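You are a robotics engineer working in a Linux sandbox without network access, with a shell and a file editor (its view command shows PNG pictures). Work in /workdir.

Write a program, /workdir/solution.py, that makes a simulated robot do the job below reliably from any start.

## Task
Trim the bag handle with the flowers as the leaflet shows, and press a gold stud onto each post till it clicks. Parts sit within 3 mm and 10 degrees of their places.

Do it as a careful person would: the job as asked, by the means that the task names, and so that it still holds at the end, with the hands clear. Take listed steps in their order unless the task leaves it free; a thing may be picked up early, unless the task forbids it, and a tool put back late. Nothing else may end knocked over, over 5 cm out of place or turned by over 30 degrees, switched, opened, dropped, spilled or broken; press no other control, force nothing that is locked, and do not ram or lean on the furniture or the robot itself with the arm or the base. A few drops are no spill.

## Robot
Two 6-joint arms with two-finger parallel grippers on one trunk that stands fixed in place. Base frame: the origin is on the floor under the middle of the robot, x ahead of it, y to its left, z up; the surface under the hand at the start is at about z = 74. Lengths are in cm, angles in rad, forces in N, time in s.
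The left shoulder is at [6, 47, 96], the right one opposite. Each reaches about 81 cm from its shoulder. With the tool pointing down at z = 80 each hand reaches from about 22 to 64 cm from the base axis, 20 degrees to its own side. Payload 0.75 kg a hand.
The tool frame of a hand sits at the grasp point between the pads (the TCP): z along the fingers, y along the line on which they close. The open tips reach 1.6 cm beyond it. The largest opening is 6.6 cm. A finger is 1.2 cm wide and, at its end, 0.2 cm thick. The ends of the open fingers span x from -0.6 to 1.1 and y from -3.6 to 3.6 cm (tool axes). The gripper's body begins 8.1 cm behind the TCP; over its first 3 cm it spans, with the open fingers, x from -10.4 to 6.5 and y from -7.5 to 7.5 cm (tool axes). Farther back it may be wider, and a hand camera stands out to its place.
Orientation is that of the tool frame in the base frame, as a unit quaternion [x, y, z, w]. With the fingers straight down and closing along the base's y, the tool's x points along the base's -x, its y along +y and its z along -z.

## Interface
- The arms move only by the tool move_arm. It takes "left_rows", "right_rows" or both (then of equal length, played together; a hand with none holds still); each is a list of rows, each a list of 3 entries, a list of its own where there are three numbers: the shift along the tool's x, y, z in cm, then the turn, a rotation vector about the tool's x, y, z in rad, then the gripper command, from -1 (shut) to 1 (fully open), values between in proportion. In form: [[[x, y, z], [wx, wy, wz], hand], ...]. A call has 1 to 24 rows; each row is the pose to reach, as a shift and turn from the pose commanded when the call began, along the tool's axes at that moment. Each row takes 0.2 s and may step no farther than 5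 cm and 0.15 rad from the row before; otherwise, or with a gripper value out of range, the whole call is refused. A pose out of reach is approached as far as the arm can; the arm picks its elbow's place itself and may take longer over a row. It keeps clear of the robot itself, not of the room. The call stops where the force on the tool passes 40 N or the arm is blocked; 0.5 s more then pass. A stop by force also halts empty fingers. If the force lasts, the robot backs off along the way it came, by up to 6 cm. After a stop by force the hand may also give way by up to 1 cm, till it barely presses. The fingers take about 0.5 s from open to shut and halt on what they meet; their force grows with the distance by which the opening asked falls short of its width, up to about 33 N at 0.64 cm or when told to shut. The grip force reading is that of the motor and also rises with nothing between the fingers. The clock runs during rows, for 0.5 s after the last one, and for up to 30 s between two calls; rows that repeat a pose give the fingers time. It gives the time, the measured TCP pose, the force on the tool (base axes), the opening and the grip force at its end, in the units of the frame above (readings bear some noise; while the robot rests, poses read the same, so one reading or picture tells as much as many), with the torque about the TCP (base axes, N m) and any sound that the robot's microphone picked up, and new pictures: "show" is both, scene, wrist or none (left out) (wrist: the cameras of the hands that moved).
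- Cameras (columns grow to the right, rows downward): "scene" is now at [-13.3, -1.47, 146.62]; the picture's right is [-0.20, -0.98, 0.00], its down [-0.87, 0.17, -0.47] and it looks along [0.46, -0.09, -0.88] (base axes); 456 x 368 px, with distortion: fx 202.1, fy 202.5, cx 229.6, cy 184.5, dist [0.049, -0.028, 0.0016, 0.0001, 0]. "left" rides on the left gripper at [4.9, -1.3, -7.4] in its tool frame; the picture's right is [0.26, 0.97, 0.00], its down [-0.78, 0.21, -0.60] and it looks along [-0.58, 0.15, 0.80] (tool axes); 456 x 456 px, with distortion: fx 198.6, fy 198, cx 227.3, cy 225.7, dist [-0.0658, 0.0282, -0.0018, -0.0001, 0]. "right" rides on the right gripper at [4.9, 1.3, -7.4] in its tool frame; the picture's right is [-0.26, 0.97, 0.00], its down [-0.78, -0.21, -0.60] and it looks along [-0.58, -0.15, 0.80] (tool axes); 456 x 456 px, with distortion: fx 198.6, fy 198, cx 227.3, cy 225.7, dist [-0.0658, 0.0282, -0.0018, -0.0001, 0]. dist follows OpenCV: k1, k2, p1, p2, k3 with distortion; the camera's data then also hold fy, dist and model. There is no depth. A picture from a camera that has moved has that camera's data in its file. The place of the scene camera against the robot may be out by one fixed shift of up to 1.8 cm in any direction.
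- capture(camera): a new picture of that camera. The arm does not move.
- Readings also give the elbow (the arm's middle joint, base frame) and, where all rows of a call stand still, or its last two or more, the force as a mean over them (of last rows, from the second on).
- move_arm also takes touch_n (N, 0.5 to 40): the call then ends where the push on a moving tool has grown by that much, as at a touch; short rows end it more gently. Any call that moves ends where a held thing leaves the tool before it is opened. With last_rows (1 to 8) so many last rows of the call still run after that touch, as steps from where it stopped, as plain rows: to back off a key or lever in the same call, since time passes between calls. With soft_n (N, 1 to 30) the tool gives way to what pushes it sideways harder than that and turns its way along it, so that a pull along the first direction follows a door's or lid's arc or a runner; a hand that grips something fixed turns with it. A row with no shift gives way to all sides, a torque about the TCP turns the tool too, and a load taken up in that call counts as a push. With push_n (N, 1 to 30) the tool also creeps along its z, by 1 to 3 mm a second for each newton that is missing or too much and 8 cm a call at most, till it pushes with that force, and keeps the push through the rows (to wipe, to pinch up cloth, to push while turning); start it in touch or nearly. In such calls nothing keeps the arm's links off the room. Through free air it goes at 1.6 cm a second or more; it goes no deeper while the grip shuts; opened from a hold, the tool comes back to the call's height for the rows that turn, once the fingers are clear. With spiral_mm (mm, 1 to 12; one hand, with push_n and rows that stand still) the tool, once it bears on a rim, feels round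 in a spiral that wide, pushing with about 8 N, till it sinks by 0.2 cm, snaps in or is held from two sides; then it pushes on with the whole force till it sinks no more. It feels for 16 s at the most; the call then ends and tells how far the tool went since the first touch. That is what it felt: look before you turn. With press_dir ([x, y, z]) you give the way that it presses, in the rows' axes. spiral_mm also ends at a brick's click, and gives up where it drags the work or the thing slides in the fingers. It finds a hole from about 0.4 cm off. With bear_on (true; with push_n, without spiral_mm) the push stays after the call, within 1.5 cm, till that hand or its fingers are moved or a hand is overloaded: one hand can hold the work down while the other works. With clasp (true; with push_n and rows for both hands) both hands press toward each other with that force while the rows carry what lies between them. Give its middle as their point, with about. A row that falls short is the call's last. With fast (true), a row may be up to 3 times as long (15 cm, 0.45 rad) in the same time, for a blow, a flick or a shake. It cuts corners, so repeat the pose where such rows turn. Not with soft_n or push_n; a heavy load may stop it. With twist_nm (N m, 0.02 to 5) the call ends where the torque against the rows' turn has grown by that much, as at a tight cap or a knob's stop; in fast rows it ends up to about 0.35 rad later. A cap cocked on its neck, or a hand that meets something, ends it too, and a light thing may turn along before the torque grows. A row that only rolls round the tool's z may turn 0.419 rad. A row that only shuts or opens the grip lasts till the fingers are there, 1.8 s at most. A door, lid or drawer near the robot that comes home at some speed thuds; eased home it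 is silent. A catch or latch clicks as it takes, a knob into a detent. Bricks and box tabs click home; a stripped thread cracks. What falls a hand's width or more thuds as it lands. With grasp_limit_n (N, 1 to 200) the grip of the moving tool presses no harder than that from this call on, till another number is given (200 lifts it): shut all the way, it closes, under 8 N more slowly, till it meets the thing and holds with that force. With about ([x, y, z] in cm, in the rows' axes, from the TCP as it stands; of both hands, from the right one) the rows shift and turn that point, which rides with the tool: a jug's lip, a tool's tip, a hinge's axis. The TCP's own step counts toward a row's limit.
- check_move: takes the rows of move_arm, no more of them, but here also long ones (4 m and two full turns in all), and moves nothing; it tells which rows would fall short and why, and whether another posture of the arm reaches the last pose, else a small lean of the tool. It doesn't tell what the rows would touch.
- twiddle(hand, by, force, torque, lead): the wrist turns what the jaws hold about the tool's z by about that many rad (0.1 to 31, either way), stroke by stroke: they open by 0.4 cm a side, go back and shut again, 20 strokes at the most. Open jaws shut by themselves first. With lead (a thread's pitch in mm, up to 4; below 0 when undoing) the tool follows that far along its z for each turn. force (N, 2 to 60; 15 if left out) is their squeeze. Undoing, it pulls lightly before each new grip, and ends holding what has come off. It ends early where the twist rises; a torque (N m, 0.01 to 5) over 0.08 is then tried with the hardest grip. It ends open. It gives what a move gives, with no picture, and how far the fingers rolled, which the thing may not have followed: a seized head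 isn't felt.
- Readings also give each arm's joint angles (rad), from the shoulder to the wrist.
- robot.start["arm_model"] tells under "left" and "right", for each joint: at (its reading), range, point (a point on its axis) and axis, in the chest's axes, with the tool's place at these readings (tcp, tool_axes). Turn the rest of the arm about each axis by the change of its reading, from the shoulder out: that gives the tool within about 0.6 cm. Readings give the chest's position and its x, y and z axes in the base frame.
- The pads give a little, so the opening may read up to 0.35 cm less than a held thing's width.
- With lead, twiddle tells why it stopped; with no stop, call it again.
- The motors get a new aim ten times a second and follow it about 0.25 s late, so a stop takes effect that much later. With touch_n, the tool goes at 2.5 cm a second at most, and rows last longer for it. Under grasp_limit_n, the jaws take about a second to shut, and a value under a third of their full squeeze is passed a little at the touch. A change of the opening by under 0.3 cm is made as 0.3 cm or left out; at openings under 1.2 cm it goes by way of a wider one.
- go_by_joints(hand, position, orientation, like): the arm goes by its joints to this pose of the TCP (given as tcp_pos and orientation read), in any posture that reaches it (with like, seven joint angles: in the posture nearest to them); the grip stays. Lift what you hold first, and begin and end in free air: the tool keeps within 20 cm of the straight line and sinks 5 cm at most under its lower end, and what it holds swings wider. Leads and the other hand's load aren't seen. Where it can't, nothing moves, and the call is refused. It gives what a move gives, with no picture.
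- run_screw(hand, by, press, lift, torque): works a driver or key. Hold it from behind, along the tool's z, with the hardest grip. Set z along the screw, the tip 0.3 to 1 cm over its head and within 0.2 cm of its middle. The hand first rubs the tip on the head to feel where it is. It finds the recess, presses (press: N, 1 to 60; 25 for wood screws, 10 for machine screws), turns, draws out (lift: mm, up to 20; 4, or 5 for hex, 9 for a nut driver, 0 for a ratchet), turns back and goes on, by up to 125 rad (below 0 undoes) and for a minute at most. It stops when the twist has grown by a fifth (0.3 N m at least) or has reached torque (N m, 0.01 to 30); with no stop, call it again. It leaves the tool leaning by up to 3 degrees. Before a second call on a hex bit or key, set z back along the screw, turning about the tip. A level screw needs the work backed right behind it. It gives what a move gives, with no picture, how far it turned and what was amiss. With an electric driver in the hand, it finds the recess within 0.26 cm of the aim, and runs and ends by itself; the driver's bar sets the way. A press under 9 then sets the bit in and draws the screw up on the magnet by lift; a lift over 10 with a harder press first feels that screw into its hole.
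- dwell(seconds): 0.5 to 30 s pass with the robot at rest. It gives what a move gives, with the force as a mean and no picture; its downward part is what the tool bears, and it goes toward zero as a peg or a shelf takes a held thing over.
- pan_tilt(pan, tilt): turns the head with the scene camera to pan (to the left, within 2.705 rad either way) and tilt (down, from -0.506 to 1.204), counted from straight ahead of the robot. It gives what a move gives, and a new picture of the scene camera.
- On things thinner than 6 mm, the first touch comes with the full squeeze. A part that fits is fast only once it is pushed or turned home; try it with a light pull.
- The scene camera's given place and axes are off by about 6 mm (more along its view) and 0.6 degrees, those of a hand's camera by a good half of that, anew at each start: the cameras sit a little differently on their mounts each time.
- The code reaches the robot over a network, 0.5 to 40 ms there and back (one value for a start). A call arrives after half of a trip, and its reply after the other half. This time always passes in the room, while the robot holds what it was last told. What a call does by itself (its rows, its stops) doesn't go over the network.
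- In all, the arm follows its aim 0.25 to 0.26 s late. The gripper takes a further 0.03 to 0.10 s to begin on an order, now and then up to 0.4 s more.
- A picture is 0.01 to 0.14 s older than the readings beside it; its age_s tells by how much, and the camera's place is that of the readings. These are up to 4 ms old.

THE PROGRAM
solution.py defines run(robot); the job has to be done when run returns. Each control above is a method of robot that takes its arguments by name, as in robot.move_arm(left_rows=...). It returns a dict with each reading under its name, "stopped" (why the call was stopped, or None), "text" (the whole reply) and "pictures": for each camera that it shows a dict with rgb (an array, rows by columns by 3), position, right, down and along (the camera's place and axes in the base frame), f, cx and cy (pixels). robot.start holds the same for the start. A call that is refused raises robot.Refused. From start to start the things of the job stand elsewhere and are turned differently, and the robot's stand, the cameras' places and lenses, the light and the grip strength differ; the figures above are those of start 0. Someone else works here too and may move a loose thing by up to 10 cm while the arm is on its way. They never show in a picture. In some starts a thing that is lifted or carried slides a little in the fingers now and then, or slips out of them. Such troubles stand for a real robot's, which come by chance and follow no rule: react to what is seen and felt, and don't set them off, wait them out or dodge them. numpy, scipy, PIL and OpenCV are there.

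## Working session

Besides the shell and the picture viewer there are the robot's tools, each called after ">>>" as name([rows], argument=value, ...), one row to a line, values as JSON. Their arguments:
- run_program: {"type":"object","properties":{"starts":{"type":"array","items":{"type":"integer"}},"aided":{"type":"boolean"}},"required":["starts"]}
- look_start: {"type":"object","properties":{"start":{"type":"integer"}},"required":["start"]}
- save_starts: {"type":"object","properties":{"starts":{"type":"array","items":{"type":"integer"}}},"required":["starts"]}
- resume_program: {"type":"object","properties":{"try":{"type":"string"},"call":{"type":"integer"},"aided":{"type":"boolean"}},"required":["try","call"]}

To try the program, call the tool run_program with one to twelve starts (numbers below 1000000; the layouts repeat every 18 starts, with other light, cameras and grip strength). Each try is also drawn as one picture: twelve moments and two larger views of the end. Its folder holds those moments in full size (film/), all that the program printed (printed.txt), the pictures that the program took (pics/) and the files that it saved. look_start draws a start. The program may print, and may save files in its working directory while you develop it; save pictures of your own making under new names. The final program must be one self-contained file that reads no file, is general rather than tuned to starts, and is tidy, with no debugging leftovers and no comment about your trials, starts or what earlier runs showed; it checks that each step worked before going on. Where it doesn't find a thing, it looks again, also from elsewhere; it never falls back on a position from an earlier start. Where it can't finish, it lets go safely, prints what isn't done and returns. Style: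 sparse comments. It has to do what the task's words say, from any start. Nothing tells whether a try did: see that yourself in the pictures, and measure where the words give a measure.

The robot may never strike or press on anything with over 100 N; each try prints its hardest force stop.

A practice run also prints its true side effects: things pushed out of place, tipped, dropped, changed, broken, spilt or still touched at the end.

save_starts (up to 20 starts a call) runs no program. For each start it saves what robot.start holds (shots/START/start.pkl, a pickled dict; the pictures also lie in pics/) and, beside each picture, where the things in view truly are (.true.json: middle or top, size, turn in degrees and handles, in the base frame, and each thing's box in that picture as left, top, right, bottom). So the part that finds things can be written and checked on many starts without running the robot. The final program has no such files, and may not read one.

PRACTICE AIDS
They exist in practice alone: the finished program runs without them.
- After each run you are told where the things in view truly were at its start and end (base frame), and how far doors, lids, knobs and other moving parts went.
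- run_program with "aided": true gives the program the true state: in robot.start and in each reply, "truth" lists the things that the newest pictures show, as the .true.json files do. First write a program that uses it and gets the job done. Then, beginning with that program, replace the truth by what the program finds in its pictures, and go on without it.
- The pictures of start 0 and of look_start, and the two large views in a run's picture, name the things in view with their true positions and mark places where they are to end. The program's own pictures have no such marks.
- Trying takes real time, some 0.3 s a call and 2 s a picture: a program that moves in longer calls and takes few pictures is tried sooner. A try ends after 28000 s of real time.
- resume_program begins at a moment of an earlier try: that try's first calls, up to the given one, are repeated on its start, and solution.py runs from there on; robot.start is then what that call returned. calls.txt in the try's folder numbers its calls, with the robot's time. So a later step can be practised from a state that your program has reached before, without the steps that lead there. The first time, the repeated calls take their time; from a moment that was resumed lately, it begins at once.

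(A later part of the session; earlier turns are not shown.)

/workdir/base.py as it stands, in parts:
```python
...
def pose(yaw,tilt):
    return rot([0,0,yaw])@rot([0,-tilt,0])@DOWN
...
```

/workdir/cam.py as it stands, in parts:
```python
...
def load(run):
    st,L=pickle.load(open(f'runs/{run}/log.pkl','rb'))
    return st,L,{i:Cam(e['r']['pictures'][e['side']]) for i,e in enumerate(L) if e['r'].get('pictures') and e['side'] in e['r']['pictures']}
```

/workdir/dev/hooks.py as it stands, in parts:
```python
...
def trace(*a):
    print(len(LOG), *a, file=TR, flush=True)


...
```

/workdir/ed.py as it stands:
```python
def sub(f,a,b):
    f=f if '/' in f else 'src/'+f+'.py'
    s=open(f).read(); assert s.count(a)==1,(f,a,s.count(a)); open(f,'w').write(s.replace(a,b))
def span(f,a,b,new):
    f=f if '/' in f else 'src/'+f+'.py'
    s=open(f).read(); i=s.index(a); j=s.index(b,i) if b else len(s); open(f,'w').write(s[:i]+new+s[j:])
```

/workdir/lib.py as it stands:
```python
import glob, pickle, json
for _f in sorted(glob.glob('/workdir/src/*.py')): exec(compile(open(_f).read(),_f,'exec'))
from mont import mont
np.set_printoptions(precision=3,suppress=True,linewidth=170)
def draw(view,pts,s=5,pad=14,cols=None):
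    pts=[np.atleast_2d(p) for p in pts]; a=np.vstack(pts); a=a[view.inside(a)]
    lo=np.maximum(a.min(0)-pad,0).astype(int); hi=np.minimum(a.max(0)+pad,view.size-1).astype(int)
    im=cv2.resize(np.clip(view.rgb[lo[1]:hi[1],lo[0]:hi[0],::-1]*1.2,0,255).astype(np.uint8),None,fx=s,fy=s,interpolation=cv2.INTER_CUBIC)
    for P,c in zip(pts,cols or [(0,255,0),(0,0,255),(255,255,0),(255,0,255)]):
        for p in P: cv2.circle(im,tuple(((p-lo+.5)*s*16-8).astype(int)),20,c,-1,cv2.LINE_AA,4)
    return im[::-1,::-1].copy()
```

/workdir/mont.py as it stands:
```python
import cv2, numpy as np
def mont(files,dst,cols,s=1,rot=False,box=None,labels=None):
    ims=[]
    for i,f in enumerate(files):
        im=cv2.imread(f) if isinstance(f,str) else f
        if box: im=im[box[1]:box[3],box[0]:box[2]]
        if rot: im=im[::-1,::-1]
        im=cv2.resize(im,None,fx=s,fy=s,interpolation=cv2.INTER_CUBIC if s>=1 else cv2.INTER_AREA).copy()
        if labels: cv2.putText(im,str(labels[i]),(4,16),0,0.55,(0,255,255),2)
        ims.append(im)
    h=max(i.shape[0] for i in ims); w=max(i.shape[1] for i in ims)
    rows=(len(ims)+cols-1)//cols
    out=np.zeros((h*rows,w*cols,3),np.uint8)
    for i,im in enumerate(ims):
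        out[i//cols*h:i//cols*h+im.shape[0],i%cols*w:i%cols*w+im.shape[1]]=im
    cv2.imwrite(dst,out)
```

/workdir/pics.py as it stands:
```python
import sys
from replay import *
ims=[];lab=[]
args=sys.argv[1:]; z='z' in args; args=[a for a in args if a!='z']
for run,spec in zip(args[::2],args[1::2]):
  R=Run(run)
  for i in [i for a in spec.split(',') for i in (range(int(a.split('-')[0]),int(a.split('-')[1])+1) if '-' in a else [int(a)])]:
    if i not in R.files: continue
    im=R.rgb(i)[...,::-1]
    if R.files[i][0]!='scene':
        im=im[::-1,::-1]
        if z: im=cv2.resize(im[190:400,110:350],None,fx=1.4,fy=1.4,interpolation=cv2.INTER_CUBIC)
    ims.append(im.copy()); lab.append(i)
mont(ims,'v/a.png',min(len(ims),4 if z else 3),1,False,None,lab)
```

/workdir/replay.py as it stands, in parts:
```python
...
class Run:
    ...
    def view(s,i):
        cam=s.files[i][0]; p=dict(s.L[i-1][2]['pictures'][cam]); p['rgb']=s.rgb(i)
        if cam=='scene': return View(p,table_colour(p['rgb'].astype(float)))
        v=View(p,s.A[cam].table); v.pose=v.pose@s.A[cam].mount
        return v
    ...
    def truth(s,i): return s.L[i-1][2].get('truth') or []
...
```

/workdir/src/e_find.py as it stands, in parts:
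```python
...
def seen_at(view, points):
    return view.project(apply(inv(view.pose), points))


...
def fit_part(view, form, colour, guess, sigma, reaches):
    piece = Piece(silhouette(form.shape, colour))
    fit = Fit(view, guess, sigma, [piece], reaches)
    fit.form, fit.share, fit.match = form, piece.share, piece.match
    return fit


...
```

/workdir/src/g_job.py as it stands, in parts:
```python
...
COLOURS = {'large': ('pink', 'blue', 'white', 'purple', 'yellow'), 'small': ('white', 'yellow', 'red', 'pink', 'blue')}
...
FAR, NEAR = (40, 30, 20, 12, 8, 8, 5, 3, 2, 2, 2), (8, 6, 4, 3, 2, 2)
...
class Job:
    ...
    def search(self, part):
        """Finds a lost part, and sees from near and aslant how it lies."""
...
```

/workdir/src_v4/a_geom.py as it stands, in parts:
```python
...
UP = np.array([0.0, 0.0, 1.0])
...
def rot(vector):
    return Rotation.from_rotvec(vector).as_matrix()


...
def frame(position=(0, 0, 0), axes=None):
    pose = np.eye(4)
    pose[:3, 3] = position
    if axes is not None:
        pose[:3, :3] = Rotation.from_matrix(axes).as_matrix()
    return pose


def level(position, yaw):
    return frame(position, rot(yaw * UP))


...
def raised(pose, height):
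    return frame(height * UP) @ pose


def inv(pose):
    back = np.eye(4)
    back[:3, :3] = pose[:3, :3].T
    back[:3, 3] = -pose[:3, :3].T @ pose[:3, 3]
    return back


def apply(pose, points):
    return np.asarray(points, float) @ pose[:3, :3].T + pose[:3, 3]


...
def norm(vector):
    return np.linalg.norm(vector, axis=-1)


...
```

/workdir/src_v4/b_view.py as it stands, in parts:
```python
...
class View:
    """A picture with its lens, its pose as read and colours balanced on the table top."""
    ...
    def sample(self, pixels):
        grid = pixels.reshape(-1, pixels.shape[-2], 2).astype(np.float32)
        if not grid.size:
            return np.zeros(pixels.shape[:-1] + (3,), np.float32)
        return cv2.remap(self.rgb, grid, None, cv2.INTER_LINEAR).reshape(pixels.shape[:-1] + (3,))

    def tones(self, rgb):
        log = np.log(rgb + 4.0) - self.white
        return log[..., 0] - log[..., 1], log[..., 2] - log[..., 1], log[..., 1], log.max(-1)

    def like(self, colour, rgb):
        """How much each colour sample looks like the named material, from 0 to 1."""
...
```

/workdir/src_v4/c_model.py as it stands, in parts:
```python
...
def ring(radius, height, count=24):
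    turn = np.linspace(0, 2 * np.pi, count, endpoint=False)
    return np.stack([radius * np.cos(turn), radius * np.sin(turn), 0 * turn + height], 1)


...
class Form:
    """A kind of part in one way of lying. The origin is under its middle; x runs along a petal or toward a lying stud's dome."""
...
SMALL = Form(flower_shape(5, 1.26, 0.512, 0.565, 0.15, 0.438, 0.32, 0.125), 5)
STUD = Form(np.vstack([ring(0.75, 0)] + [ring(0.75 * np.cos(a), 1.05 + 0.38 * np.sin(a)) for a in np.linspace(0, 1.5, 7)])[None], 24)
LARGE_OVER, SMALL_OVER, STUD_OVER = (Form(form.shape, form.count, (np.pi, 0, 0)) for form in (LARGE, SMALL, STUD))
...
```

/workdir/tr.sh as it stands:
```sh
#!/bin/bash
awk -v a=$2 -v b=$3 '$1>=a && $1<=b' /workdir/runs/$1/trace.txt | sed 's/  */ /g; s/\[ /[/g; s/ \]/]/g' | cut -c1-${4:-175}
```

```bash
cd /workdir; ./tr.sh 024_start7 232 243 150 | grep -v hndl; echo ...; ./tr.sh 024_start7 344 361 150 | grep -v "hndl.*rel $" | sed 's/hndl \([0-9]\) \[[^]]*\]/hndl \1/' | awk '!s[$1 $2]++'
```

```text
233 part LARGE yellow sh 0.83 [49.55 -9.54 75.13] d [0.01 0.07 -0.04 -0.33 -0.37 3.85] T(49.5 -9.1 75.4 y-90 t0)
233 is_on_post True -0.2
233 part SMALL blue sh 0.87 [49.59 -9.48 75.42] d [-0.05 0.1 -0.05 -0.9 -0.14 -0.] T(49.4 -9.1 75.7 y-89 t0)
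233 is_on_post True 0.2
233 IS_PUT_RIGHT 3
234 part LARGE purple sh 0.74 [49.52 -4.04 75.15] d [-0.01 -0. -0.07 -0.08 -0.66 4.34] T(49.4 -3.5 75.4 y-87 t0)
234 is_on_post True 2.8
234 part SMALL pink sh 0.84 [49.67 -3.99 75.39] d [-0.06 0.16 -0.13 -1.42 -0.98 -0.45] T(49.5 -3.6 75.7 y-16 t0)
234 is_on_post True 2.3
234 IS_PUT_RIGHT 2
236 part LARGE white sh 0.88 [49.13 2.74 75.13] d [-0.03 -0. 0.01 -0.03 1.04 7.74] T(49.4 2.1 75.4 y31 t0)
236 is_on_post True 0.9
236 part SMALL red sh 0.94 [49.24 2.58 75.26] d [0.13 0.11 -0.17 0.38 0.06 0.33] T(49.4 2.0 75.7 y-90 t1)
236 is_on_post True -0.0
236 IS_PUT_RIGHT 1
237 part LARGE blue sh 0.81 [49.2 8.48 75.] d [-0.01 -0.02 -0.03 0.3 0.26 7.05] T(49.4 7.7 75.4 y-30 t0)
237 is_on_post True 1.0
237 part SMALL yellow sh 0.98 [49.31 8.4 75.33] d [0.08 0.09 0.01 -0.48 0.39 0.28] T(49.5 7.7 75.7 y54 t1)
237 is_on_post True 0.3
237 IS_PUT_RIGHT 0
238 part LARGE pink sh 0.81 [49.11 13.82 75.22] d [0.01 0.04 -0.02 0.03 0.38 4.91] T(49.4 13.2 75.4 y-30 t0)
238 is_on_post True 0.2
238 part SMALL white sh 0.99 [49.19 13.83 75.44] d [0. 0.13 -0.09 -0.04 -0.54 -0.26] T(49.5 13.2 75.7 y-18 t0)
238 is_on_post True -0.2
238 MOUNT a gold stud 0
238 TAKE a gold stud 0
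238 choose left tilt -0.45 strain 0.69 [49.08 13.83 76.04]
239 part STUD gold sh 1.00 [23.55 3.93 73.28] d [-0.05 0.13 -0.26 -0. 0. -0.] T(24.0 3.3 74.0 y-126 t0)
239 choose left tilt -0.45 strain 0.65 [49.08 13.83 76.04]
240 part STUD gold sh 0.92 [24.07 4.11 72.94] d [0.51 0.19 -0.35 -0. -0. -0.] T(24.0 3.3 74.0 y-126 t0)
241 part STUD gold sh 0.85 [24.21 3.94 72.98] d [0.14 -0.18 0.05 -0. 0. -0.] T(24.0 3.3 74.0 y-126 t0)
242 SNAG something is in the way
242 RECOVER
243 TAKE a gold stud 0
243 SEARCH a gold stud
...
344 fallen [23.8 3.6 73.73] STUD 0.78 t0 y0 z73.9 | STUD_LYING 0.92 t0 y68 z73.7 | STUD_OVER 0.78 t0 y0 z73.7 | T(24.0 3.3 74.0 y-126 t0)
344 found STUD [23.93 3.66 73.91] y0
344 choose left tilt -0.45 strain 0.92 [49.08 13.83 76.04]
346 part STUD gold sh 0.88 [23.87 4.37 73.41] d [0.07 -0.03 -0.51 0. -0. -0.] T(24.0 3.3 74.0 y-126 t0)
346 choose left tilt -0.45 strain 0.93 [49.08 13.83 76.04]
347 part STUD gold sh 0.90 [24.25 4.12 73.34] d [0.38 -0.24 -0.07 0. 0. -0.] T(24.0 3.3 74.0 y-126 t0)
348 part STUD gold sh 0.83 [24.2 3.98 73.77] d [-0.05 -0.15 0.44 0. -0. -0.] T(24.0 3.3 74.0 y-126 t0)
349 part STUD gold sh 0.75 [24.21 3.97 73.87] d [0.01 -0. 0.1 0. -0. -0.] T(24.0 3.3 74.0 y-126 t0)
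350 part STUD gold sh 0.81 [24.22 3.97 73.94] d [0.01 0. 0.07 0. -0. -0.] T(24.0 3.3 74.0 y-126 t0)
352 part STUD gold sh 0.50 [24.33 4.3 77.38] d [-0.07 -0.03 -0.12 0.02 0.34 0.] T(24.1 3.6 77.6 y-128 t1)
352 opening 1.38
352 THREAD 0
354 part STUD gold sh 0.44 [49.09 13.97 78.79] d [0.14 0.13 0.08 -0.07 0.05 -0.] T(49.1 13.7 78.8 y-18 t3)
354 hndl 0 [49.26 13.61 75.68] d [0.23 0.14 0.45 0.67 0.8 -1.11] rel [-0.29 -0.15 3.02 -0.25 -0.81 0.89]
355 part STUD gold sh 0.31 [48.97 13.76 78.23] d [0.14 0.07 0.02 -0.04 0.28 -0.] T(49.0 13.4 78.3 y-19 t2)
355 hndl 0 [49.29 13.63 75.68] d [-0.02 0.04 -0. 0.08 -0.01 -0.02] rel [-0.06 -0.35 2.52 -0.29 0.04 -0.03
356 part STUD gold sh 0.40 [49.23 13.73 77.76] d [0.14 0.04 0.08 -0.03 0.21 0.] T(49.2 13.4 77.8 y-19 t2)
356 hndl 0 [49.33 13.62 75.7] d [0.01 0.03 0.02 -0.01 0.11 0.07] rel [-0.01 -0.13 1.97 -0.08 0.03 0.03]
357 part STUD gold sh 0.38 [49.22 13.77 76.77] d [0.13 0.05 0.05 -0.03 0.1 -0.] T(49.2 13.4 76.8 y-19 t2)
357 hndl 0 [49.41 13.62 75.69] d [0.01 0.08 0. -0.05 0.06 0.08] rel [-0.06 -0.16 1.01 -0.06 0.06 -0.17]
358 part STUD gold sh 0.40 [49.22 13.74 76.77] d [0.12 0.07 0.05 -0.05 0.09 -0.] T(49.2 13.4 76.8 y-19 t2)
358 hndl 0 [49.39 13.6 75.67] d [0.02 -0.02 -0.02 0.02 -0. -0.] rel [-0.06 -0.12 1.03 -0.1 -0.19 -0.14]
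360 part STUD gold sh 0.15 [49.23 13.67 76.54] d [-0.07 -0.03 0.01 0. -0. -0.] T(43.8 11.0 73.8 y132 t90)
360 is_on_post False 0.0
360 TAKE a gold stud 0
360 SEARCH a gold stud
361 fallen [43.2 11.2 74.5] STUD 0.48 t0 y0 z74.1 | STUD_LYING 0.77 t0 y-135 z73.2 | STUD_OVER 0.44 t0 y0 z73.8 | T(43.8 11.0 73.8 y132 t90)
```

```bash
cd /workdir; cat > t_move.py <<'E'
import sys,pickle,numpy as np
# first calls at which the mounted large flowers (so the handle) or the boards moved
for run in sys.argv[1:]:
    st,L,F=pickle.load(open(f'runs/{run}/log.pkl','rb'))
    h=[f for f in F if f[1]=='handle'][0]; hx=round((h[4][0,3]-49.5)/5)*5+49.5
    out=[];last=None;B={}
    for i,(n,kw,r) in enumerate(L):
        T=r.get('truth') or []
        fl=[t for t in T if t['name']=='large flower' and abs(t['centre'][0]-hx)<6 and t['centre'][2]<77 and t['tilt']<20]
        if len(fl)>=3:
            s=np.array([np.median([t['centre'][0] for t in fl]),np.median([t['centre'][2] for t in fl])])
            if last is None or abs(s-last).max()>.14: out.append('%d:H(%.1f,%.1f)'%(i+1,*s)); last=s
        for t in T:
            if 'peg board' in t['name']:
                c=np.array(t['centre'])
                if t['name'] in B and np.linalg.norm(c-B[t['name']])>.8: out.append('%d:%s%s'%(i+1,t['name'][0],c.tolist()))
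                if t['name'] not in B or np.linalg.norm(c-B[t['name']])>.8: B[t['name']]=c
    print(run,' '.join(out[:14]))
E
python3 t_move.py 024_start1 024_start7 024_start3
```

```text
024_start1 100:H(49.4,75.8) 400:H(49.6,75.8) 507:H(49.4,75.8) 522:H(49.3,76.0) 526:H(49.4,75.8) 531:H(49.6,75.8) 572:H(49.4,75.9) 580:H(49.6,75.8) 585:H(49.4,75.8) 586:H(49.3,76.1) 588:H(49.4,75.8) 590:H(49.2,76.1) 592:H(49.1,76.3) 595:H(49.3,76.1)
024_start7 58:H(49.4,75.8) 521:H(49.6,75.8) 655:H(49.0,76.0)
024_start3 54:H(59.4,75.8) 207:s[45.7, -9.7, 75.0] 318:H(59.3,76.0) 322:H(59.4,75.8) 324:H(59.2,76.1) 329:H(59.4,75.8) 331:H(59.3,76.0) 332:H(59.4,75.8) 382:H(59.2,76.1) 388:H(59.4,75.8) 389:H(59.1,76.2) 395:H(59.3,75.9) 396:H(59.2,76.1) 398:H(59.4,75.8)
```

```bash
cd /workdir; cat > t_thr.py <<'E'
import sys,re
# per call: held part estimate, truth, post estimate and relation
run,a,b=sys.argv[1],int(sys.argv[2]),int(sys.argv[3])
rows={}
for l in open(f'runs/{run}/trace.txt'):
    n=int(l.split()[0])
    if not a<=n<=b: continue
    l=re.sub(r'\s+',' ',l).replace('[ ','[').replace(' ]',']')
    r=rows.setdefault(n,{})
    m=re.search(r'part (\w+) \w+ sh (\S+) (\[.*?\]) d \[(\S+ \S+ \S+) .*?\] ?(T.*)?',l)
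    if m: r['p']='%s %s d[%s] %s'%(m[2],m[3],m[4],m[5] or ''); continue
    m=re.search(r'hndl \d (\[.*?\]) (\[.*?\]) d .*?rel ?(\[\S+ \S+ \S+)?',l)
    if m: r['h']='| %d %s %s'%(sum(eval(m[1])),m[2],m[3] or ''); continue
    r['x']=r.get('x','')+l.split(' ',1)[1][:70]
for n,r in rows.items(): print(n,r.get('p',''),r.get('h',''),r.get('x',''))
E
python3 t_thr.py 024_start3 268 284; python3 t_thr.py 024_start3 303 326
```

```text
268   !! move_arm None ['heard: snap'] is_pressed True MOUNT a gold stud 1 TAKE a gold stud 1 choose left tilt 0.20 strain 0.59 [59.07 17.9 76.18] 
270 1.00 [34.52 21.52 73.51] d[0.52 0.12 -0.28] T(34.9 20.8 74.0 y18 t0)   choose left tilt 0.20 strain 0.61 [59.07 17.9 76.18] 
271 1.00 [34.62 20.86 73.81] d[0.1 -0.66 0.3] T(34.9 20.8 74.0 y18 t0)   
272 0.92 [34.73 21.01 73.99] d[0.11 0.15 0.18] T(34.9 20.8 74.0 y18 t0)   
273 0.92 [34.8 21.06 74.09] d[0.07 0.05 0.1] T(34.9 20.8 74.0 y18 t0)   
274 0.92 [34.8 21.07 74.09] d[-0. 0.01 -0.01] T(34.9 20.8 74.0 y18 t0)   
276 0.65 [34.6 21.17 77.86] d[-0.11 -0.08 -0.01] T(34.8 20.9 77.8 y17 t0)   opening 1.35 THREAD 1 
277 0.40 [59. 18.14 78.92] d[0.15 0.03 -0.03] T(59.0 17.9 78.9 y79 t2)  | 670 [59.11 17.86 75.56] [-0.01 -0.33 3.39 
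278 0.40 [59.1 18.12 78.14] d[0.15 0.07 0.] T(59.2 17.9 78.1 y79 t2)  | 600 [59.12 17.88 75.58] [0.03 -0.16 2.55 
279 0.23 [59.15 18.09 77.36] d[0.17 0.04 -0.06] T(59.2 17.8 77.4 y79 t2)  | 527 [59.16 17.91 75.56] [0.07 -0.15 1.86 
280 0.31 [59.19 18.09 76.73] d[0.17 0.08 -0.04] T(59.2 17.8 76.8 y79 t3)  | 488 [59.17 17.94 75.56] [0.09 -0.06 1.22 
281 0.23 [59.27 18.01 76.58] d[0.13 0.07 -0.03] T(59.3 17.8 76.6 y79 t3)  | 452 [59.17 17.93 75.56] [0.11 0.05 1.06 
282 0.31 [59.27 18.01 76.57] d[0.13 0.08 -0.03] T(59.3 17.8 76.6 y79 t3)  | 484 [59.16 17.93 75.55] [0.11 0.06 1.05 
284 0.33 [59.08 17.91 76.42] d[-0.07 -0.02 -0.03] T(59.4 17.7 76.2 y76 t0)  | 652 [59.1 17.84 75.55]  is_on_post False 0.0 TAKE a gold stud 1 SEARCH a gold stud 
303 0.44 [59.32 17.82 78.35] d[-0. 0.04 0.01] T(59.4 17.7 76.2 y76 t0)  | 660 [59.17 17.94 75.54] [0.27 0.01 2.79 
304 0.33 [59.31 17.92 77.79] d[0.01 0.06 -0.01] T(59.4 17.7 76.2 y76 t1)  | 588 [59.19 17.99 75.55] [0.23 0.01 2.24 
305 0.35 [59.31 17.97 77.75] d[0.05 0.06 -0.03] T(59.4 17.7 76.2 y78 t1)  | 604 [59.2 18.01 75.52] [0.21 -0.04 2.26 
306 0.27 [59.35 17.91 77.77] d[0.01 0.03 -0.01] T(59.5 17.7 76.2 y80 t2)  | 604 [59.19 17.96 75.53] [0.18 0.04 2.25 
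307 0.29 [59.36 17.9 77.76] d[0.01 0.04 -0.] T(59.5 17.7 76.2 y80 t1)  | 600 [59.19 17.97 75.53] [0.21 0.05 2.24 
308 0.38 [59.71 17.75 77.61] d[0.07 0.03 0.04] T(59.5 17.7 76.1 y82 t10)  | 566 [59.25 17.98 75.52] [0.37 0.29 2.05 
309 0.38 [59.76 17.84 77.59] d[0.04 0.04 0.05] T(59.8 17.5 77.4 y42 t14)  | 561 [59.21 17.99 75.55] [0.29 0.4 2.01 
310 0.40 [59.38 18.11 77.87] d[0.1 0.03 0.03] T(59.4 17.7 77.7 y43 t16)  | 549 [59.15 17.99 75.61] [0.04 0.06 2.24 
311 0.44 [59.38 18.11 77.84] d[0.08 0.03 0.05] T(59.4 17.7 77.7 y43 t14)  | 582 [59.18 18.01 75.58] [0.06 0.09 2.22 
312 0.42 [59.49 18.11 77.76] d[0.11 0.06 0.01] T(59.5 17.7 77.6 y43 t14)  | 599 [59.19 18.04 75.52] [0.12 0.14 2.23 
313 0.35 [59.5 18.09 77.72] d[0.09 0.06 0.01] T(59.5 17.7 77.6 y43 t14)  | 602 [59.23 18.04 75.47] [0.14 0.11 2.24 
314 0.38 [59.5 18.04 77.72] d[0.09 0.04 0.05] T(59.5 17.7 77.5 y43 t14)  | 612 [59.19 18.02 75.53] [0.14 0.14 2.15 
315 0.42 [59.81 17.84 77.54] d[0.11 -0. 0.08] T(59.7 17.5 77.4 y43 t17)  | 606 [59.23 18.02 75.53] [0.3 0.37 1.93 
316 0.42 [59.77 17.88 77.52] d[0.09 0.01 0.07] T(59.7 17.5 77.3 y43 t19)  | 595 [59.21 18.01 75.51] [0.27 0.37 1.96 
317 0.40 [59.44 17.95 77.84] d[0.1 0.02 0.06] T(59.2 17.7 76.2 y92 t11)  | 549 [59.15 18. 75.67] [0.2 0.17 2.1 
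318 0.40 [59.41 18.02 77.81] d[0.12 0. 0.04] T(59.2 17.7 76.2 y93 t15)  | 582 [59.14 18.04 75.64] [0.15 0.18 2.13 
319 0.44 [59.43 18.05 77.8] d[0.11 0.01 0.06] T(59.2 17.7 76.2 y96 t13)  | 549 [59.16 18.08 75.63] [0.16 0.22 2.1 
320 0.38 [59.46 18.06 77.75] d[0.11 0.03 0.07] T(59.2 17.7 76.3 y95 t9)  | 586 [59.17 18.1 75.63] [0.2 0.27 2.04 
321 0.38 [59.47 18.08 77.73] d[0.11 0.05 0.06] T(59.2 17.7 76.3 y94 t8)  | 582 [59.18 18.14 75.61] [0.23 0.28 2.03 
322 0.33 [59.78 17.98 77.5] d[0.11 -0.02 0.08] T(59.4 17.7 76.2 y91 t1)  | 557 [59.3 18.13 75.47] [0.25 0.39 1.93 
323 0.27 [59.92 17.83 77.4] d[0.06 -0.01 0.14] T(59.8 17.4 77.2 y44 t26)  | 535 [59.25 18.08 75.47] [0.36 0.58 1.78 
324 0.40 [59.29 18.08 77.96] d[0.2 0.04 0.13] T(59.0 17.8 76.3 y88 t20)  | 525 [59.1 18.05 75.72] [0.16 0.06 2.11 
325 0.29 [59.15 18.08 77.98] d[0.18 -0.01 0.13] T(58.9 17.7 76.3 y89 t20)  | 514 [59.1 18.12 75.74] [0.17 0.03 2.11 
326 0.25 [59.09 18.19 78.02] d[0.19 0.05 0.16] T(58.8 17.7 76.4 y87 t20)  | 519 [59.09 18.19 75.77] [0.2 0.04 2.09 
```

```bash
cd /workdir; python3 pics.py 024_start3 280,282,311,315 024_start7 352,356,357,358 z
```

```text
(no output)
```

View /workdir/v/a.png

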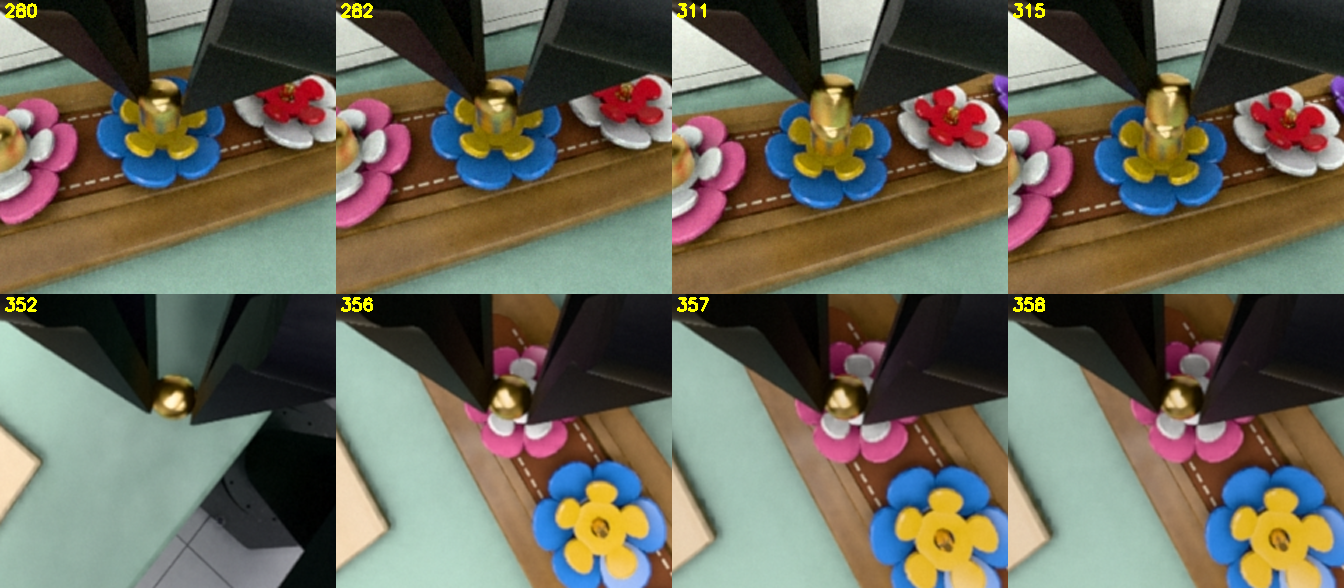

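```bash
cd /workdir; cat > t_studerr.py <<'E'
from lib import *
import sys
rows=[]
for run in sorted(r.split('/')[-1] for p in sys.argv[1:] for r in glob.glob('runs/'+p+'*')):
    try: st,L,F=pickle.load(open(f'runs/{run}/log.pkl','rb'))
    except Exception: continue
    tr=[l.split() for l in open(f'runs/{run}/trace.txt')]
    for t in tr:
        if t[1]!='THREAD': continue
        n=int(t[0]); P=[f for f in F if f[1]=='part']
        first=[f for f in P if f[0]==n]; pre=[f for f in P if f[0]==n-2]
        if not first or not pre or first[-1][3][0]!='STUD': continue
        cam=lambda f:(inv(f[2])@f[4]@frame((0,0,.7)))[:3,3]
        E=[];later=[]
        for c in range(n+1,n+5):
            h=[f for f in F if f[0]==c and f[1]=='handle']; p=[f for f in P if f[0]==c]
            if not h or not p or c>len(L): continue
            T=L[c-1][2].get('truth') or []
            hp=h[-1][4]
            s=[x for x in T if x['name']=='press stud' and x['foot_top_z'][0]>77.05]
            l=[x for x in T if x['name']=='large flower' and norm(np.array(x['centre'][:2])-hp[:2,3])<2]
            if not s or not l: continue
            off=np.array(s[0]['centre'])-np.r_[l[0]['centre'][:2],75.35]
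            E.append(apply(inv(h[-1][2])@hp,rot(np.pi/2*UP)@off)); later.append(cam(p[-1])); R=inv(h[-1][2])@hp
        if not E: continue
        true=np.mean(E,0); a=true/norm(true); side='left' if 'left_rows' in L[n-1][1] else 'right'
        tool=frame(L[n-1][2][side+'_tcp_pos'],Rotation.from_quat(L[n-1][2][side+'_orientation']).as_matrix())
        y=(inv(first[-1][2])@tool)[:3,1]; y=y-a*(a@y); y/=norm(y); B=np.array([a,y,np.cross(a,y)])
        rows.append((run,n,side[0],np.arcsin(tool[:3,2]@np.cross(tool[:3,1],UP)),B@(cam(pre[-1])-true),B@(cam(first[-1])-true),B@(np.mean(later,0)-true),norm(true)))
np.set_printoptions(precision=2,suppress=True)
A=np.array([np.r_[r[4],r[5],r[6]] for r in rows]); tl=np.array([r[3] for r in rows]); sd=np.array([r[2]=='l' for r in rows])
print(len(rows),'cols: pre(ray,y,perp) first(...) later(...)')
for nm,m in (('all',tl<9),('left',sd),('right',~sd)):
    print(nm,m.sum(),'med',np.median(A[m],0),'mad',1.48*np.median(abs(A[m]-np.median(A[m],0)),0))
for lo,hi in ((-1,-.55),(-.55,-.25),(-.25,.05),(.05,1)):
    m=(tl>lo)&(tl<=hi)
    if m.any(): print(lo,hi,m.sum(),'med',np.median(A[m],0),'sd',A[m].std(0))
pickle.dump(rows,open('studerr.pkl','wb'))
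E
python3 t_studerr.py 019 02
```

```text
54 cols: pre(ray,y,perp) first(...) later(...)
all 54 med [ 0.21  0.02 -0.11  0.18 -0.03 -0.1   0.13 -0.03 -0.09] mad [0.11 0.16 0.06 0.11 0.06 0.04 0.16 0.06 0.04]
left 44 med [ 0.2  -0.01 -0.11  0.16 -0.04 -0.1   0.09 -0.04 -0.09] mad [0.07 0.17 0.06 0.09 0.05 0.04 0.12 0.05 0.04]
right 10 med [ 0.34  0.08 -0.08  0.34  0.03 -0.07  0.2   0.02 -0.06] mad [0.08 0.07 0.07 0.14 0.04 0.05 0.11 0.08 0.04]
-0.55 -0.25 4 med [ 0.34  0.05 -0.08  0.44 -0.02 -0.08  0.37 -0.04 -0.08] sd [0.03 0.11 0.06 0.05 0.03 0.05 0.1  0.07 0.05]
-0.25 0.05 3 med [ 0.28 -0.11 -0.11  0.28 -0.02 -0.07  0.23  0.03 -0.02] sd [0.06 0.11 0.05 0.11 0.04 0.04 0.1  0.07 0.08]
0.05 1 47 med [ 0.2   0.01 -0.11  0.17 -0.04 -0.1   0.1  -0.03 -0.09] sd [0.48 0.96 0.53 0.48 0.93 0.53 0.49 0.94 0.53]
```

```bash
cd /workdir; python3 - <<'E'
from ed import *
sub('c_model',"STUD = Form(np.vstack([ring(0.75, 0)] + [ring(0.75 * np.cos(a), 1.05 + 0.38 * np.sin(a))","STUD = Form(np.vstack([ring(0.73, 0)] + [ring(0.73 * np.cos(a), 1.03 + 0.37 * np.sin(a))")
E
cat > t_onset.py <<'E'
from replay import *
D=[]
for run in sorted(r.split('/')[-1] for p in ('019','02') for r in glob.glob('runs/'+p+'*')):
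    if run in ('024_start1',): continue
    try: R=Run(run)
    except Exception: continue
    tr=[l.split() for l in open(f'runs/{run}/trace.txt')]
    first=min([int(t[0]) for t in tr if t[1]=='THREAD' and any(f[0]==int(t[0]) and f[1]=='part' and f[3][0]=='STUD' for f in R.F)]+[10**6])
    H={f[0]:f for f in R.F if f[1]=='handle'}
    for i,f in H.items():
        idx,stacks=f[3][1],f[3][2]
        if len(stacks[idx])<2 or i not in R.files: continue
        cam=R.files[i][0]; r=R.L[i-1][2]
        tcp=np.array(r[cam+'_tcp_pos'])
        if tcp[2]-f[4][2,3]<3.5 or r[cam+'_opening']<1.9: continue
        T=R.truth(i)
        on=[t for t in T if t['name']=='press stud' and norm(np.array(t['centre'][:2])-f[4][:2,3])<1.3 and 75.9<t['foot_top_z'][0]<76.4]
        if on: lab=1
        elif i<first or not any(t['name']=='press stud' and norm(np.array(t['centre'][:2])-f[4][:2,3])<3 for t in T) and len(stacks[idx])==2: lab=0
        else: continue
        v=R.view(i)
        D.append((run,i,idx,lab,{k:getattr(v,k) for k in ('size','pose','focal','middle','dist','white')},v.rgb.astype(np.uint8),f[4],stacks[idx]))
pickle.dump(D,open('onset.pkl','wb'))
print(np.bincount([d[2]*2+d[3] for d in D]).reshape(5,2))
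E
python3 t_onset.py
cat > t_on.py <<'E'
from lib import *
D=pickle.load(open('onset.pkl','rb'))
def mk(d):
    v=View.__new__(View); v.__dict__.update(d[4]); v.rgb=d[5].astype(np.float32); return v
def covered(view,post,colour,turn):
    eye=apply(inv(post),view.pose[:3,3]); away=np.arctan2(-eye[1],-eye[0])
    spin=post@level((0,0,0),away)
    heart=np.vstack([ring(r,.55,36)[np.r_[5:11,26:32]] for r in (.5,.6,.7)])
    petals=np.vstack([ring(r,.65,5)@rot((turn+a)*UP).T for r in (1.2,1.35) for a in (-.12,0,.12)])
    t=lambda pts:np.stack(view.tones(view.sample(seen_at(view,pts)))[:3],-1)
    a,b=t(apply(spin,heart)),t(apply(post,petals))
    return a,b
out=[]
for d in D:
    v=mk(d); post=d[6]; col=COLOURS['small'][d[2]]
    f=fit_part(v,STUD,'gold',raised(post,.9),[.1,.1,.1,1e-4,1e-4,1e-4],NEAR[2:])
    dome=apply(post,np.vstack([ring(r,z,12) for r,z in ((.15,2.25),(.35,2.2),(.55,2.05))]))
    rgb=v.sample(seen_at(v,dome)); 
    a,b=covered(v,post,col,d[7][1][2])
    diff=norm((a-np.median(b,0))*(1,1,.7))
    out.append((d[2],d[3],f.share,v.like(col,v.sample(seen_at(v,apply(post,ring(.6,.55,24))))).mean(),np.median(diff),a[:,2].std(),norm(a.std(0)),v.tones(rgb)[3].std(),v.like('gold',rgb).mean()))
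A=np.array(out); np.set_printoptions(precision=2)
print('share like diff lstd tstd domestd domegold')
for k in range(5):
    for l in (0,1):
        m=A[(A[:,0]==k)&(A[:,1]==l),2:]
        print(k,l,len(m),' | '.join('%.2f %.2f %.2f'%tuple(np.percentile(c,[0,50,100])) for c in m.T))
pickle.dump(A,open('onA.pkl','wb'))
E
python3 t_on.py
```

```text
[[ 8 14]
 [ 9 23]
 [ 8 15]
 [ 9 27]
 [ 8 11]]
share like diff lstd tstd domestd domegold
0 0 8 0.06 0.12 0.33 | 0.87 0.95 1.00 | 0.02 0.03 0.11 | 0.02 0.03 0.04 | 0.02 0.03 0.04 | 0.10 0.14 0.16 | 0.45 0.49 0.62
0 1 14 0.62 0.71 0.81 | 0.00 0.00 0.00 | 0.58 0.70 0.93 | 0.06 0.12 0.16 | 0.20 0.23 0.33 | 0.12 0.17 0.28 | 1.00 1.00 1.00
1 0 9 0.06 0.17 0.33 | 0.62 1.00 1.00 | 0.33 0.46 1.43 | 0.01 0.04 0.26 | 0.18 0.33 1.46 | 0.13 0.19 0.24 | 0.03 0.93 0.94
1 1 23 0.25 0.48 0.69 | 0.21 0.52 0.70 | 0.65 1.77 2.37 | 0.10 0.15 0.27 | 0.28 0.44 0.99 | 0.13 0.18 0.26 | 0.91 1.00 1.00
2 0 8 0.04 0.10 0.27 | 0.08 0.10 0.69 | 0.32 0.77 1.07 | 0.09 0.16 0.18 | 0.15 0.29 0.36 | 0.06 0.08 0.12 | 0.07 0.30 0.94
2 1 15 0.46 0.69 0.81 | 0.00 0.00 0.08 | 1.70 2.63 3.03 | 0.19 0.41 0.65 | 0.31 0.60 0.92 | 0.12 0.18 0.24 | 0.98 1.00 1.00
3 0 9 0.04 0.15 0.31 | 0.84 0.88 0.91 | 0.03 0.06 0.14 | 0.03 0.04 0.06 | 0.03 0.05 0.08 | 0.12 0.16 0.20 | 0.23 0.53 0.77
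3 1 27 0.31 0.69 0.94 | 0.12 0.40 0.62 | 0.66 0.86 1.90 | 0.17 0.35 0.59 | 0.39 0.59 0.96 | 0.10 0.15 0.26 | 0.98 1.00 1.00
4 0 8 0.00 0.04 0.25 | 0.89 0.91 1.00 | 0.08 0.19 0.27 | 0.03 0.03 0.06 | 0.05 0.09 0.14 | 0.09 0.18 0.26 | 0.16 0.55 0.97
4 1 11 0.48 0.65 0.81 | 0.00 0.15 0.42 | 1.02 1.71 2.35 | 0.17 0.20 0.27 | 0.31 0.58 0.78 | 0.11 0.19 0.29 | 0.97 1.00 1.00
```

```bash
cd /workdir; cat > t_on2.py <<'E'
from lib import *
D=pickle.load(open('onset.pkl','rb')); A=pickle.load(open('onA.pkl','rb'))
def mk(d):
    v=View.__new__(View); v.__dict__.update(d[4]); v.rgb=d[5].astype(np.float32); return v
ims=[]
for k,l,sg,n in ((1,0,-1,9),(1,1,1,7),(3,1,1,2),(2,0,-1,3),(4,0,-1,3)):
    ix=[i for i in np.argsort(sg*A[:,2]) if A[i,0]==k and A[i,1]==l][:n]
    for i in ix:
        v=mk(D[i]); p=seen_at(v,D[i][6][:3,3]+UP).astype(int)
        im=cv2.resize(np.pad(D[i][5],((36,36),(36,36),(0,0)))[p[1]:p[1]+72,p[0]:p[0]+72][::-1,::-1,::-1],None,fx=2,fy=2,interpolation=cv2.INTER_CUBIC)
        cv2.putText(im,'%.2f'%A[i,2],(2,12),0,.45,(255,255,255),1); ims.append(im)
cv2.imwrite('v/a.png',np.vstack([np.hstack(ims[k:k+8]) for k in (0,8,16)]))
E
python3 t_on2.py
```

```text
(no output)
```

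View /workdir/v/a.png

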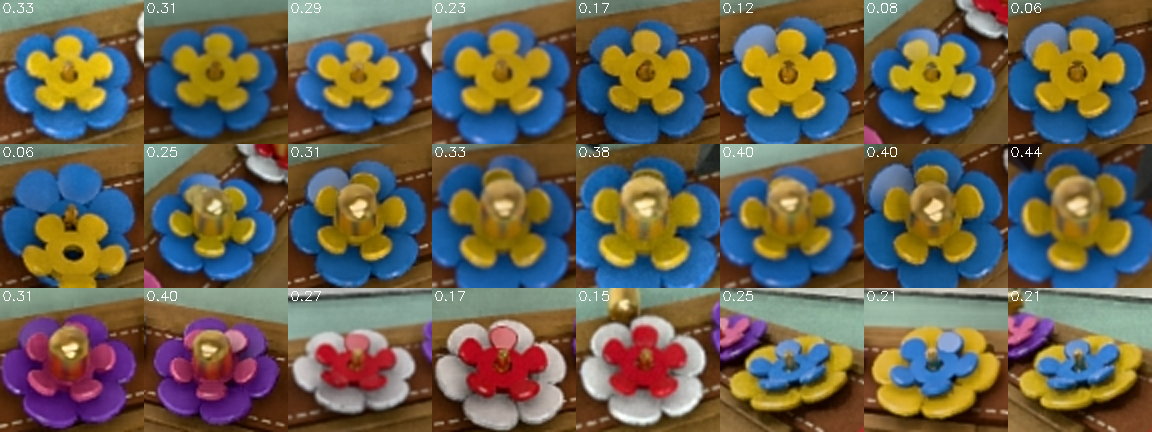

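```bash
cd /workdir; cat > t_on.py <<'E'
from lib import *
D=pickle.load(open('onset.pkl','rb'))
def mk(d):
    v=View.__new__(View); v.__dict__.update(d[4]); v.rgb=d[5].astype(np.float32); return v
def mottle(view,post):
    eye=apply(inv(post),view.pose[:3,3])
    heart=np.vstack([ring(r,.55,36)[np.r_[5:13,24:32]] for r in (.5,.6,.7)])
    rgb=view.sample(seen_at(view,apply(post@level((0,0,0),np.arctan2(-eye[1],-eye[0])),heart)))
    mid=np.median(rgb,0)
    return np.percentile(norm(rgb-mid),60)/norm(mid)
out=[]
for d in D:
    v=mk(d); post=d[6]; col=COLOURS['small'][d[2]]
    f=fit_part(v,STUD,'gold',raised(post,.9),[.1,.1,.1,1e-4,1e-4,1e-4],NEAR[2:])
    s=fit_part(v,SMALL,col,post@level(.3*UP,d[7][1][2]),[.15,.15,.15,.03,.03,.1],NEAR)
    p2=raised(s.place,-.3)
    dome=apply(post,np.vstack([ring(r,z,12) for r,z in ((.15,2.25),(.35,2.2),(.55,2.05))]))
    rgb=v.sample(seen_at(v,dome))
    m=mottle(v,post)
    out.append((d[2],d[3],f.share,m,mottle(v,p2),f.share+2*m,v.like('gold',rgb).mean()))
A=np.array(out); np.set_printoptions(precision=2)
for k in range(5):
    for l in (0,1):
        m=A[(A[:,0]==k)&(A[:,1]==l),2:]
        print(k,l,len(m),' | '.join('%.2f %.2f %.2f %.2f'%(np.min(c),np.median(c),np.sort(c)[-2],np.max(c)) for c in m.T))
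E
python3 t_on.py
```

```text
0 0 8 0.06 0.12 0.23 0.33 | 0.02 0.03 0.03 0.04 | 0.02 0.03 0.03 0.04 | 0.12 0.17 0.30 0.40 | 0.45 0.49 0.62 0.62
0 1 14 0.62 0.71 0.79 0.81 | 0.09 0.12 0.14 0.16 | 0.09 0.10 0.12 0.13 | 0.82 0.92 1.03 1.05 | 1.00 1.00 1.00 1.00
1 0 9 0.06 0.17 0.31 0.33 | 0.01 0.03 0.04 0.16 | 0.01 0.03 0.04 0.47 | 0.10 0.29 0.38 0.42 | 0.03 0.93 0.94 0.94
1 1 23 0.25 0.48 0.69 0.69 | 0.11 0.16 0.22 0.23 | 0.10 0.16 0.22 0.34 | 0.48 0.77 0.97 1.15 | 0.91 1.00 1.00 1.00
2 0 8 0.04 0.10 0.17 0.27 | 0.02 0.02 0.04 0.05 | 0.02 0.03 0.04 0.06 | 0.09 0.18 0.21 0.37 | 0.07 0.30 0.64 0.94
2 1 15 0.46 0.69 0.77 0.81 | 0.15 0.22 0.29 0.34 | 0.14 0.20 0.27 0.31 | 0.98 1.13 1.32 1.39 | 0.98 1.00 1.00 1.00
3 0 9 0.04 0.15 0.21 0.31 | 0.01 0.03 0.04 0.04 | 0.02 0.02 0.04 0.05 | 0.08 0.23 0.25 0.37 | 0.23 0.53 0.75 0.77
3 1 27 0.31 0.69 0.94 0.94 | 0.12 0.17 0.28 0.30 | 0.12 0.19 0.29 0.31 | 0.62 1.06 1.35 1.40 | 0.98 1.00 1.00 1.00
4 0 8 0.00 0.04 0.21 0.25 | 0.02 0.03 0.03 0.05 | 0.02 0.03 0.03 0.06 | 0.05 0.11 0.27 0.29 | 0.16 0.55 0.96 0.97
4 1 11 0.48 0.65 0.81 0.81 | 0.22 0.34 0.46 0.47 | 0.18 0.30 0.40 0.41 | 1.18 1.34 1.44 1.52 | 0.97 1.00 1.00 1.00
```

```bash
cd /workdir; python3 t_thr.py 024_start7 478 492 | cut -c1-190; python3 t_thr.py 024_start7 500 562 | cut -c1-150 | awk 'NR<26 || NR%6==0';  python3 t_thr.py 024_start7 646 657 | cut -c1-150
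```

```text
478  | 324 [49.38 2.53 75.24]  
479   !! move_arm None ['heard: snap'] is_pressed True MOUNT a gold stud 3 TAKE a gold stud 3 choose right tilt -0.45 strain 0.62 relay [31.6 -0.8 74.] 
482 1.00 [22.34 -20.14 73.46] d[-0.26 -0.14 -0.54] T(22.5 -19.2 74.0 y-7 t0)   choose right tilt -0.45 strain 0.79 relay [31.6 -0.8 74.] 
483 0.96 [22.55 -19.92 73.17] d[0.2 0.22 -0.29] T(22.5 -19.2 74.0 y-7 t0)   
484 0.83 [22.56 -19.79 73.36] d[0.02 0.13 0.19] T(22.5 -19.2 74.0 y-7 t0)   
485 0.77 [22.57 -19.84 73.39] d[0.01 -0.06 0.03] T(22.5 -19.2 74.0 y-7 t0)   
486 0.71 [22.58 -19.82 73.48] d[0. 0.03 0.09] T(22.5 -19.2 74.0 y-7 t0)   
487 0.81 [22.58 -19.82 73.47] d[0. -0. -0.] T(22.5 -19.2 74.0 y-7 t0)   
488 0.75 [22.59 -19.79 73.48] d[0.02 0.02 0.01] T(22.5 -19.2 74.0 y-7 t0)   
489 0.79 [22.59 -19.77 73.5] d[0. 0.02 0.02] T(22.5 -19.2 74.0 y-7 t0)   
490   !! move_arm stopped in row 1 (right hand): the force on the tool passe
491   SNAG the right arm was stopped RECOVER 
500   fallen [23. -18.8 73.94] STUD 0.87 t0 y0 z74.0 | STUD_LYING 0.73 t0 y-found STUD [22.74 -19.36 74.02] y0 choose right tilt -0.45 strain 0.94 [49
504 1.00 [22.7 -20.87 73.51] d[-0.1 -0.27 -0.5] T(22.6 -19.9 74.0 y-8 t0)   choose right tilt -0.45 strain 0.95 [49.52 -4.05 76.03] 
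505 0.90 [22.86 -20.6 72.66] d[0.17 0.27 -0.86] T(22.6 -19.9 74.0 y-8 t0)   
506 0.56 [22.83 -20.53 73.03] d[-0.04 0.07 0.37] T(22.6 -19.9 74.0 y-8 t0)   
507 0.50 [22.73 -20.52 73.43] d[-0.09 0.01 0.4] T(22.6 -19.9 74.0 y-8 t0)   
508 0.77 [22.73 -20.47 73.8] d[0. 0.05 0.37] T(22.6 -19.9 74.0 y-8 t0)   
509 0.73 [22.72 -20.47 73.83] d[-0.01 -0.01 0.02] T(22.6 -19.9 74.0 y-8 t0)   
510 0.71 [22.74 -20.48 73.91] d[0.01 -0.01 0.09] T(22.6 -19.9 74.0 y-8 t0)   
511 0.79 [22.73 -20.48 73.92] d[-0.01 -0. 0.01] T(22.6 -19.9 74.0 y-8 t0)   
513 0.38 [22.8 -20.82 77.03] d[0.11 -0.15 -0.09] T(22.6 -20.3 77.2 y-7 t1)   opening 1.35 THREAD 3 
515 0.23 [48.77 -3.43 78.09] d[0.02 -0.04 0.25] T(48.5 -2.9 78.0 y128 t1)  | 519 [49.78 -3.98 75.53] [-0.46 -1.01 2.33 
516 0.52 [49.11 -2.94 77.78] d[0.18 -0.1 0.1] T(48.9 -2.6 77.9 y128 t1)  | 513 [49.75 -3.96 75.52] [-1. -0.64 2.27 
517 0.40 [49.28 -3.26 76.87] d[-0.01 -0.04 0.03] T(49.1 -2.9 76.9 y128 t2)  | 484 [49.78 -3.96 75.53] [-0.65 -0.53 1.32 
518 0.46 [49.25 -3.26 77.02] d[-0.04 0.01 0.02] T(49.0 -2.9 77.1 y128 t2)  | 470 [49.77 -3.92 75.56] [-0.65 -0.52 1.47 
519 0.44 [49.31 -3.03 77.12] d[0.03 -0.04 -0.01] T(49.1 -2.7 77.2 y128 t2)  | 498 [49.78 -4. 75.57] [-0.9 -0.47 1.58 
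520 0.33 [49.08 -3.46 76.72] d[-0.01 0.02 0.03] T(48.9 -3.1 76.7 y128 t2)  | 466 [49.75 -3.96 75.51] [-0.5 -0.66 1.19 
521 0.35 [49.14 -3.09 76.17] d[0.05 -0.06 0.01] T(48.9 -2.8 76.2 y128 t1)  | 446 [49.83 -3.91 75.58] [-0.73 -0.71 0.58 
522 0.29 [49.13 -2.8 76.12] d[0.04 -0.03 0.01] T(48.9 -2.5 76.2 y128 t2)  | 431 [49.78 -3.9 75.55] [-1.04 -0.64 0.57 
523 0.42 [48.97 -3.33 76.92] d[-0.01 -0.05 0.03] T(48.8 -3.0 77.0 y128 t2)  | 484 [49.8 -3.94 75.56] [-0.56 -0.87 1.33 
524 0.40 [49.27 -3.09 77.34] d[-0.01 -0.03 0.] T(49.0 -2.8 77.4 y128 t2)  | 488 [49.86 -3.9 75.68] [-0.78 -0.63 1.67 
525 0.35 [49.37 -2.96 77.47] d[0.06 -0.04 0.04] T(49.2 -2.7 77.5 y128 t2)  | 497 [49.78 -3.95 75.52] [-0.88 -0.39 1.93 
526 0.40 [49.3 -3.33 77.12] d[0.01 -0.03 0.02] T(49.1 -3.0 77.2 y128 t2)  | 471 [49.8 -3.92 75.51] [-0.54 -0.51 1.59 
527 0.40 [49.33 -3.2 77.23] d[0.02 -0.02 0.03] T(49.1 -2.9 77.3 y128 t2)  | 484 [49.8 -3.91 75.53] [-0.67 -0.46 1.69 
528 0.31 [49.24 -2.69 76.15] d[0.02 -0.02 0.01] T(49.0 -2.4 76.2 y129 t3)  | 458 [49.8 -3.91 75.53] [-1.17 -0.57 0.64 
530 0.25 [49.21 -2.77 76.11] d[0.03 -0.05 0.02] T(49.0 -2.5 76.2 y129 t2)  | 456 [49.81 -4. 75.56] [-1.16 -0.62 0.56 
535 0.38 [49.38 -3.34 76.77] d[0.02 -0.02 -0.02] T(49.2 -3.0 76.9 y128 t2)  | 458 [49.82 -4.05 75.53] [-0.66 -0.44 1.26 
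541 0.44 [49.07 -3.38 77.05] d[0.01 -0.02 -0.01] T(48.8 -3.1 77.1 y128 t2)  | 496 [49.83 -4.08 75.55] [-0.67 -0.78 1.52 
548 0.29 [49.15 -3.56 76.77] d[0.04 0. -0.] T(48.9 -3.2 76.9 y128 t2)  | 443 [49.79 -4.08 75.5] [-0.48 -0.62 1.27 
554 0.38 [49.3 -3.07 77.28] d[0. -0.01 0.02] T(49.1 -2.7 77.3 y128 t1)  | 493 [49.82 -4.1 75.53] [-1. -0.53 1.74 
560   LAY_DOWN 
646 0.82 [49.45 2.65 75.23] d[0.12 0.14 -0.21] T(49.6 2.1 75.7 y-89 t0)  | 593 [49.31 2.76 75.15]  is_on_post True 0.8 is_on_post True 1.2 IS_PUT_RIGH
647 0.86 [49.44 8.46 75.26] d[0.05 0.1 -0.06] T(49.6 7.8 75.7 y64 t0)  | 519 [49.33 8.49 75.03]  is_on_post True 5.5 is_on_post True 9.8 STRAIGHTEN th
648  | 620 [49.35 8.29 75.21]  
649  | 430 [49.44 8.35 75.2]  
650  | 338 [49.56 8.34 75.22]  
651  | 272 [49.62 8.34 75.26]  
652   !! move_arm stopped in row 3 (left hand): the held thing left the tool
653   SNAG the left arm was stopped RECOVER 
655 0.83 [48.8 8.4 75.54] d[0.09 0.14 -0.04] T(49.0 7.7 75.7 y59 t6)  | 387 [48.66 8.46 75.29]  is_on_post True -1.2 is_on_post True 4.2 IS_PUT_RIGHT 
656 0.93 [48.46 13.84 75.82] d[-0.04 0.09 0.03] T(48.9 13.3 75.7 y-19 t6)  | 288 [48.37 13.8 75.51]  is_on_post True 0.3 is_on_post True -1.8 
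```

```bash
cd /workdir; python3 pics.py 024_start7 484,486,488,489,513,518,559,651 z
```

```text
(no output)
```

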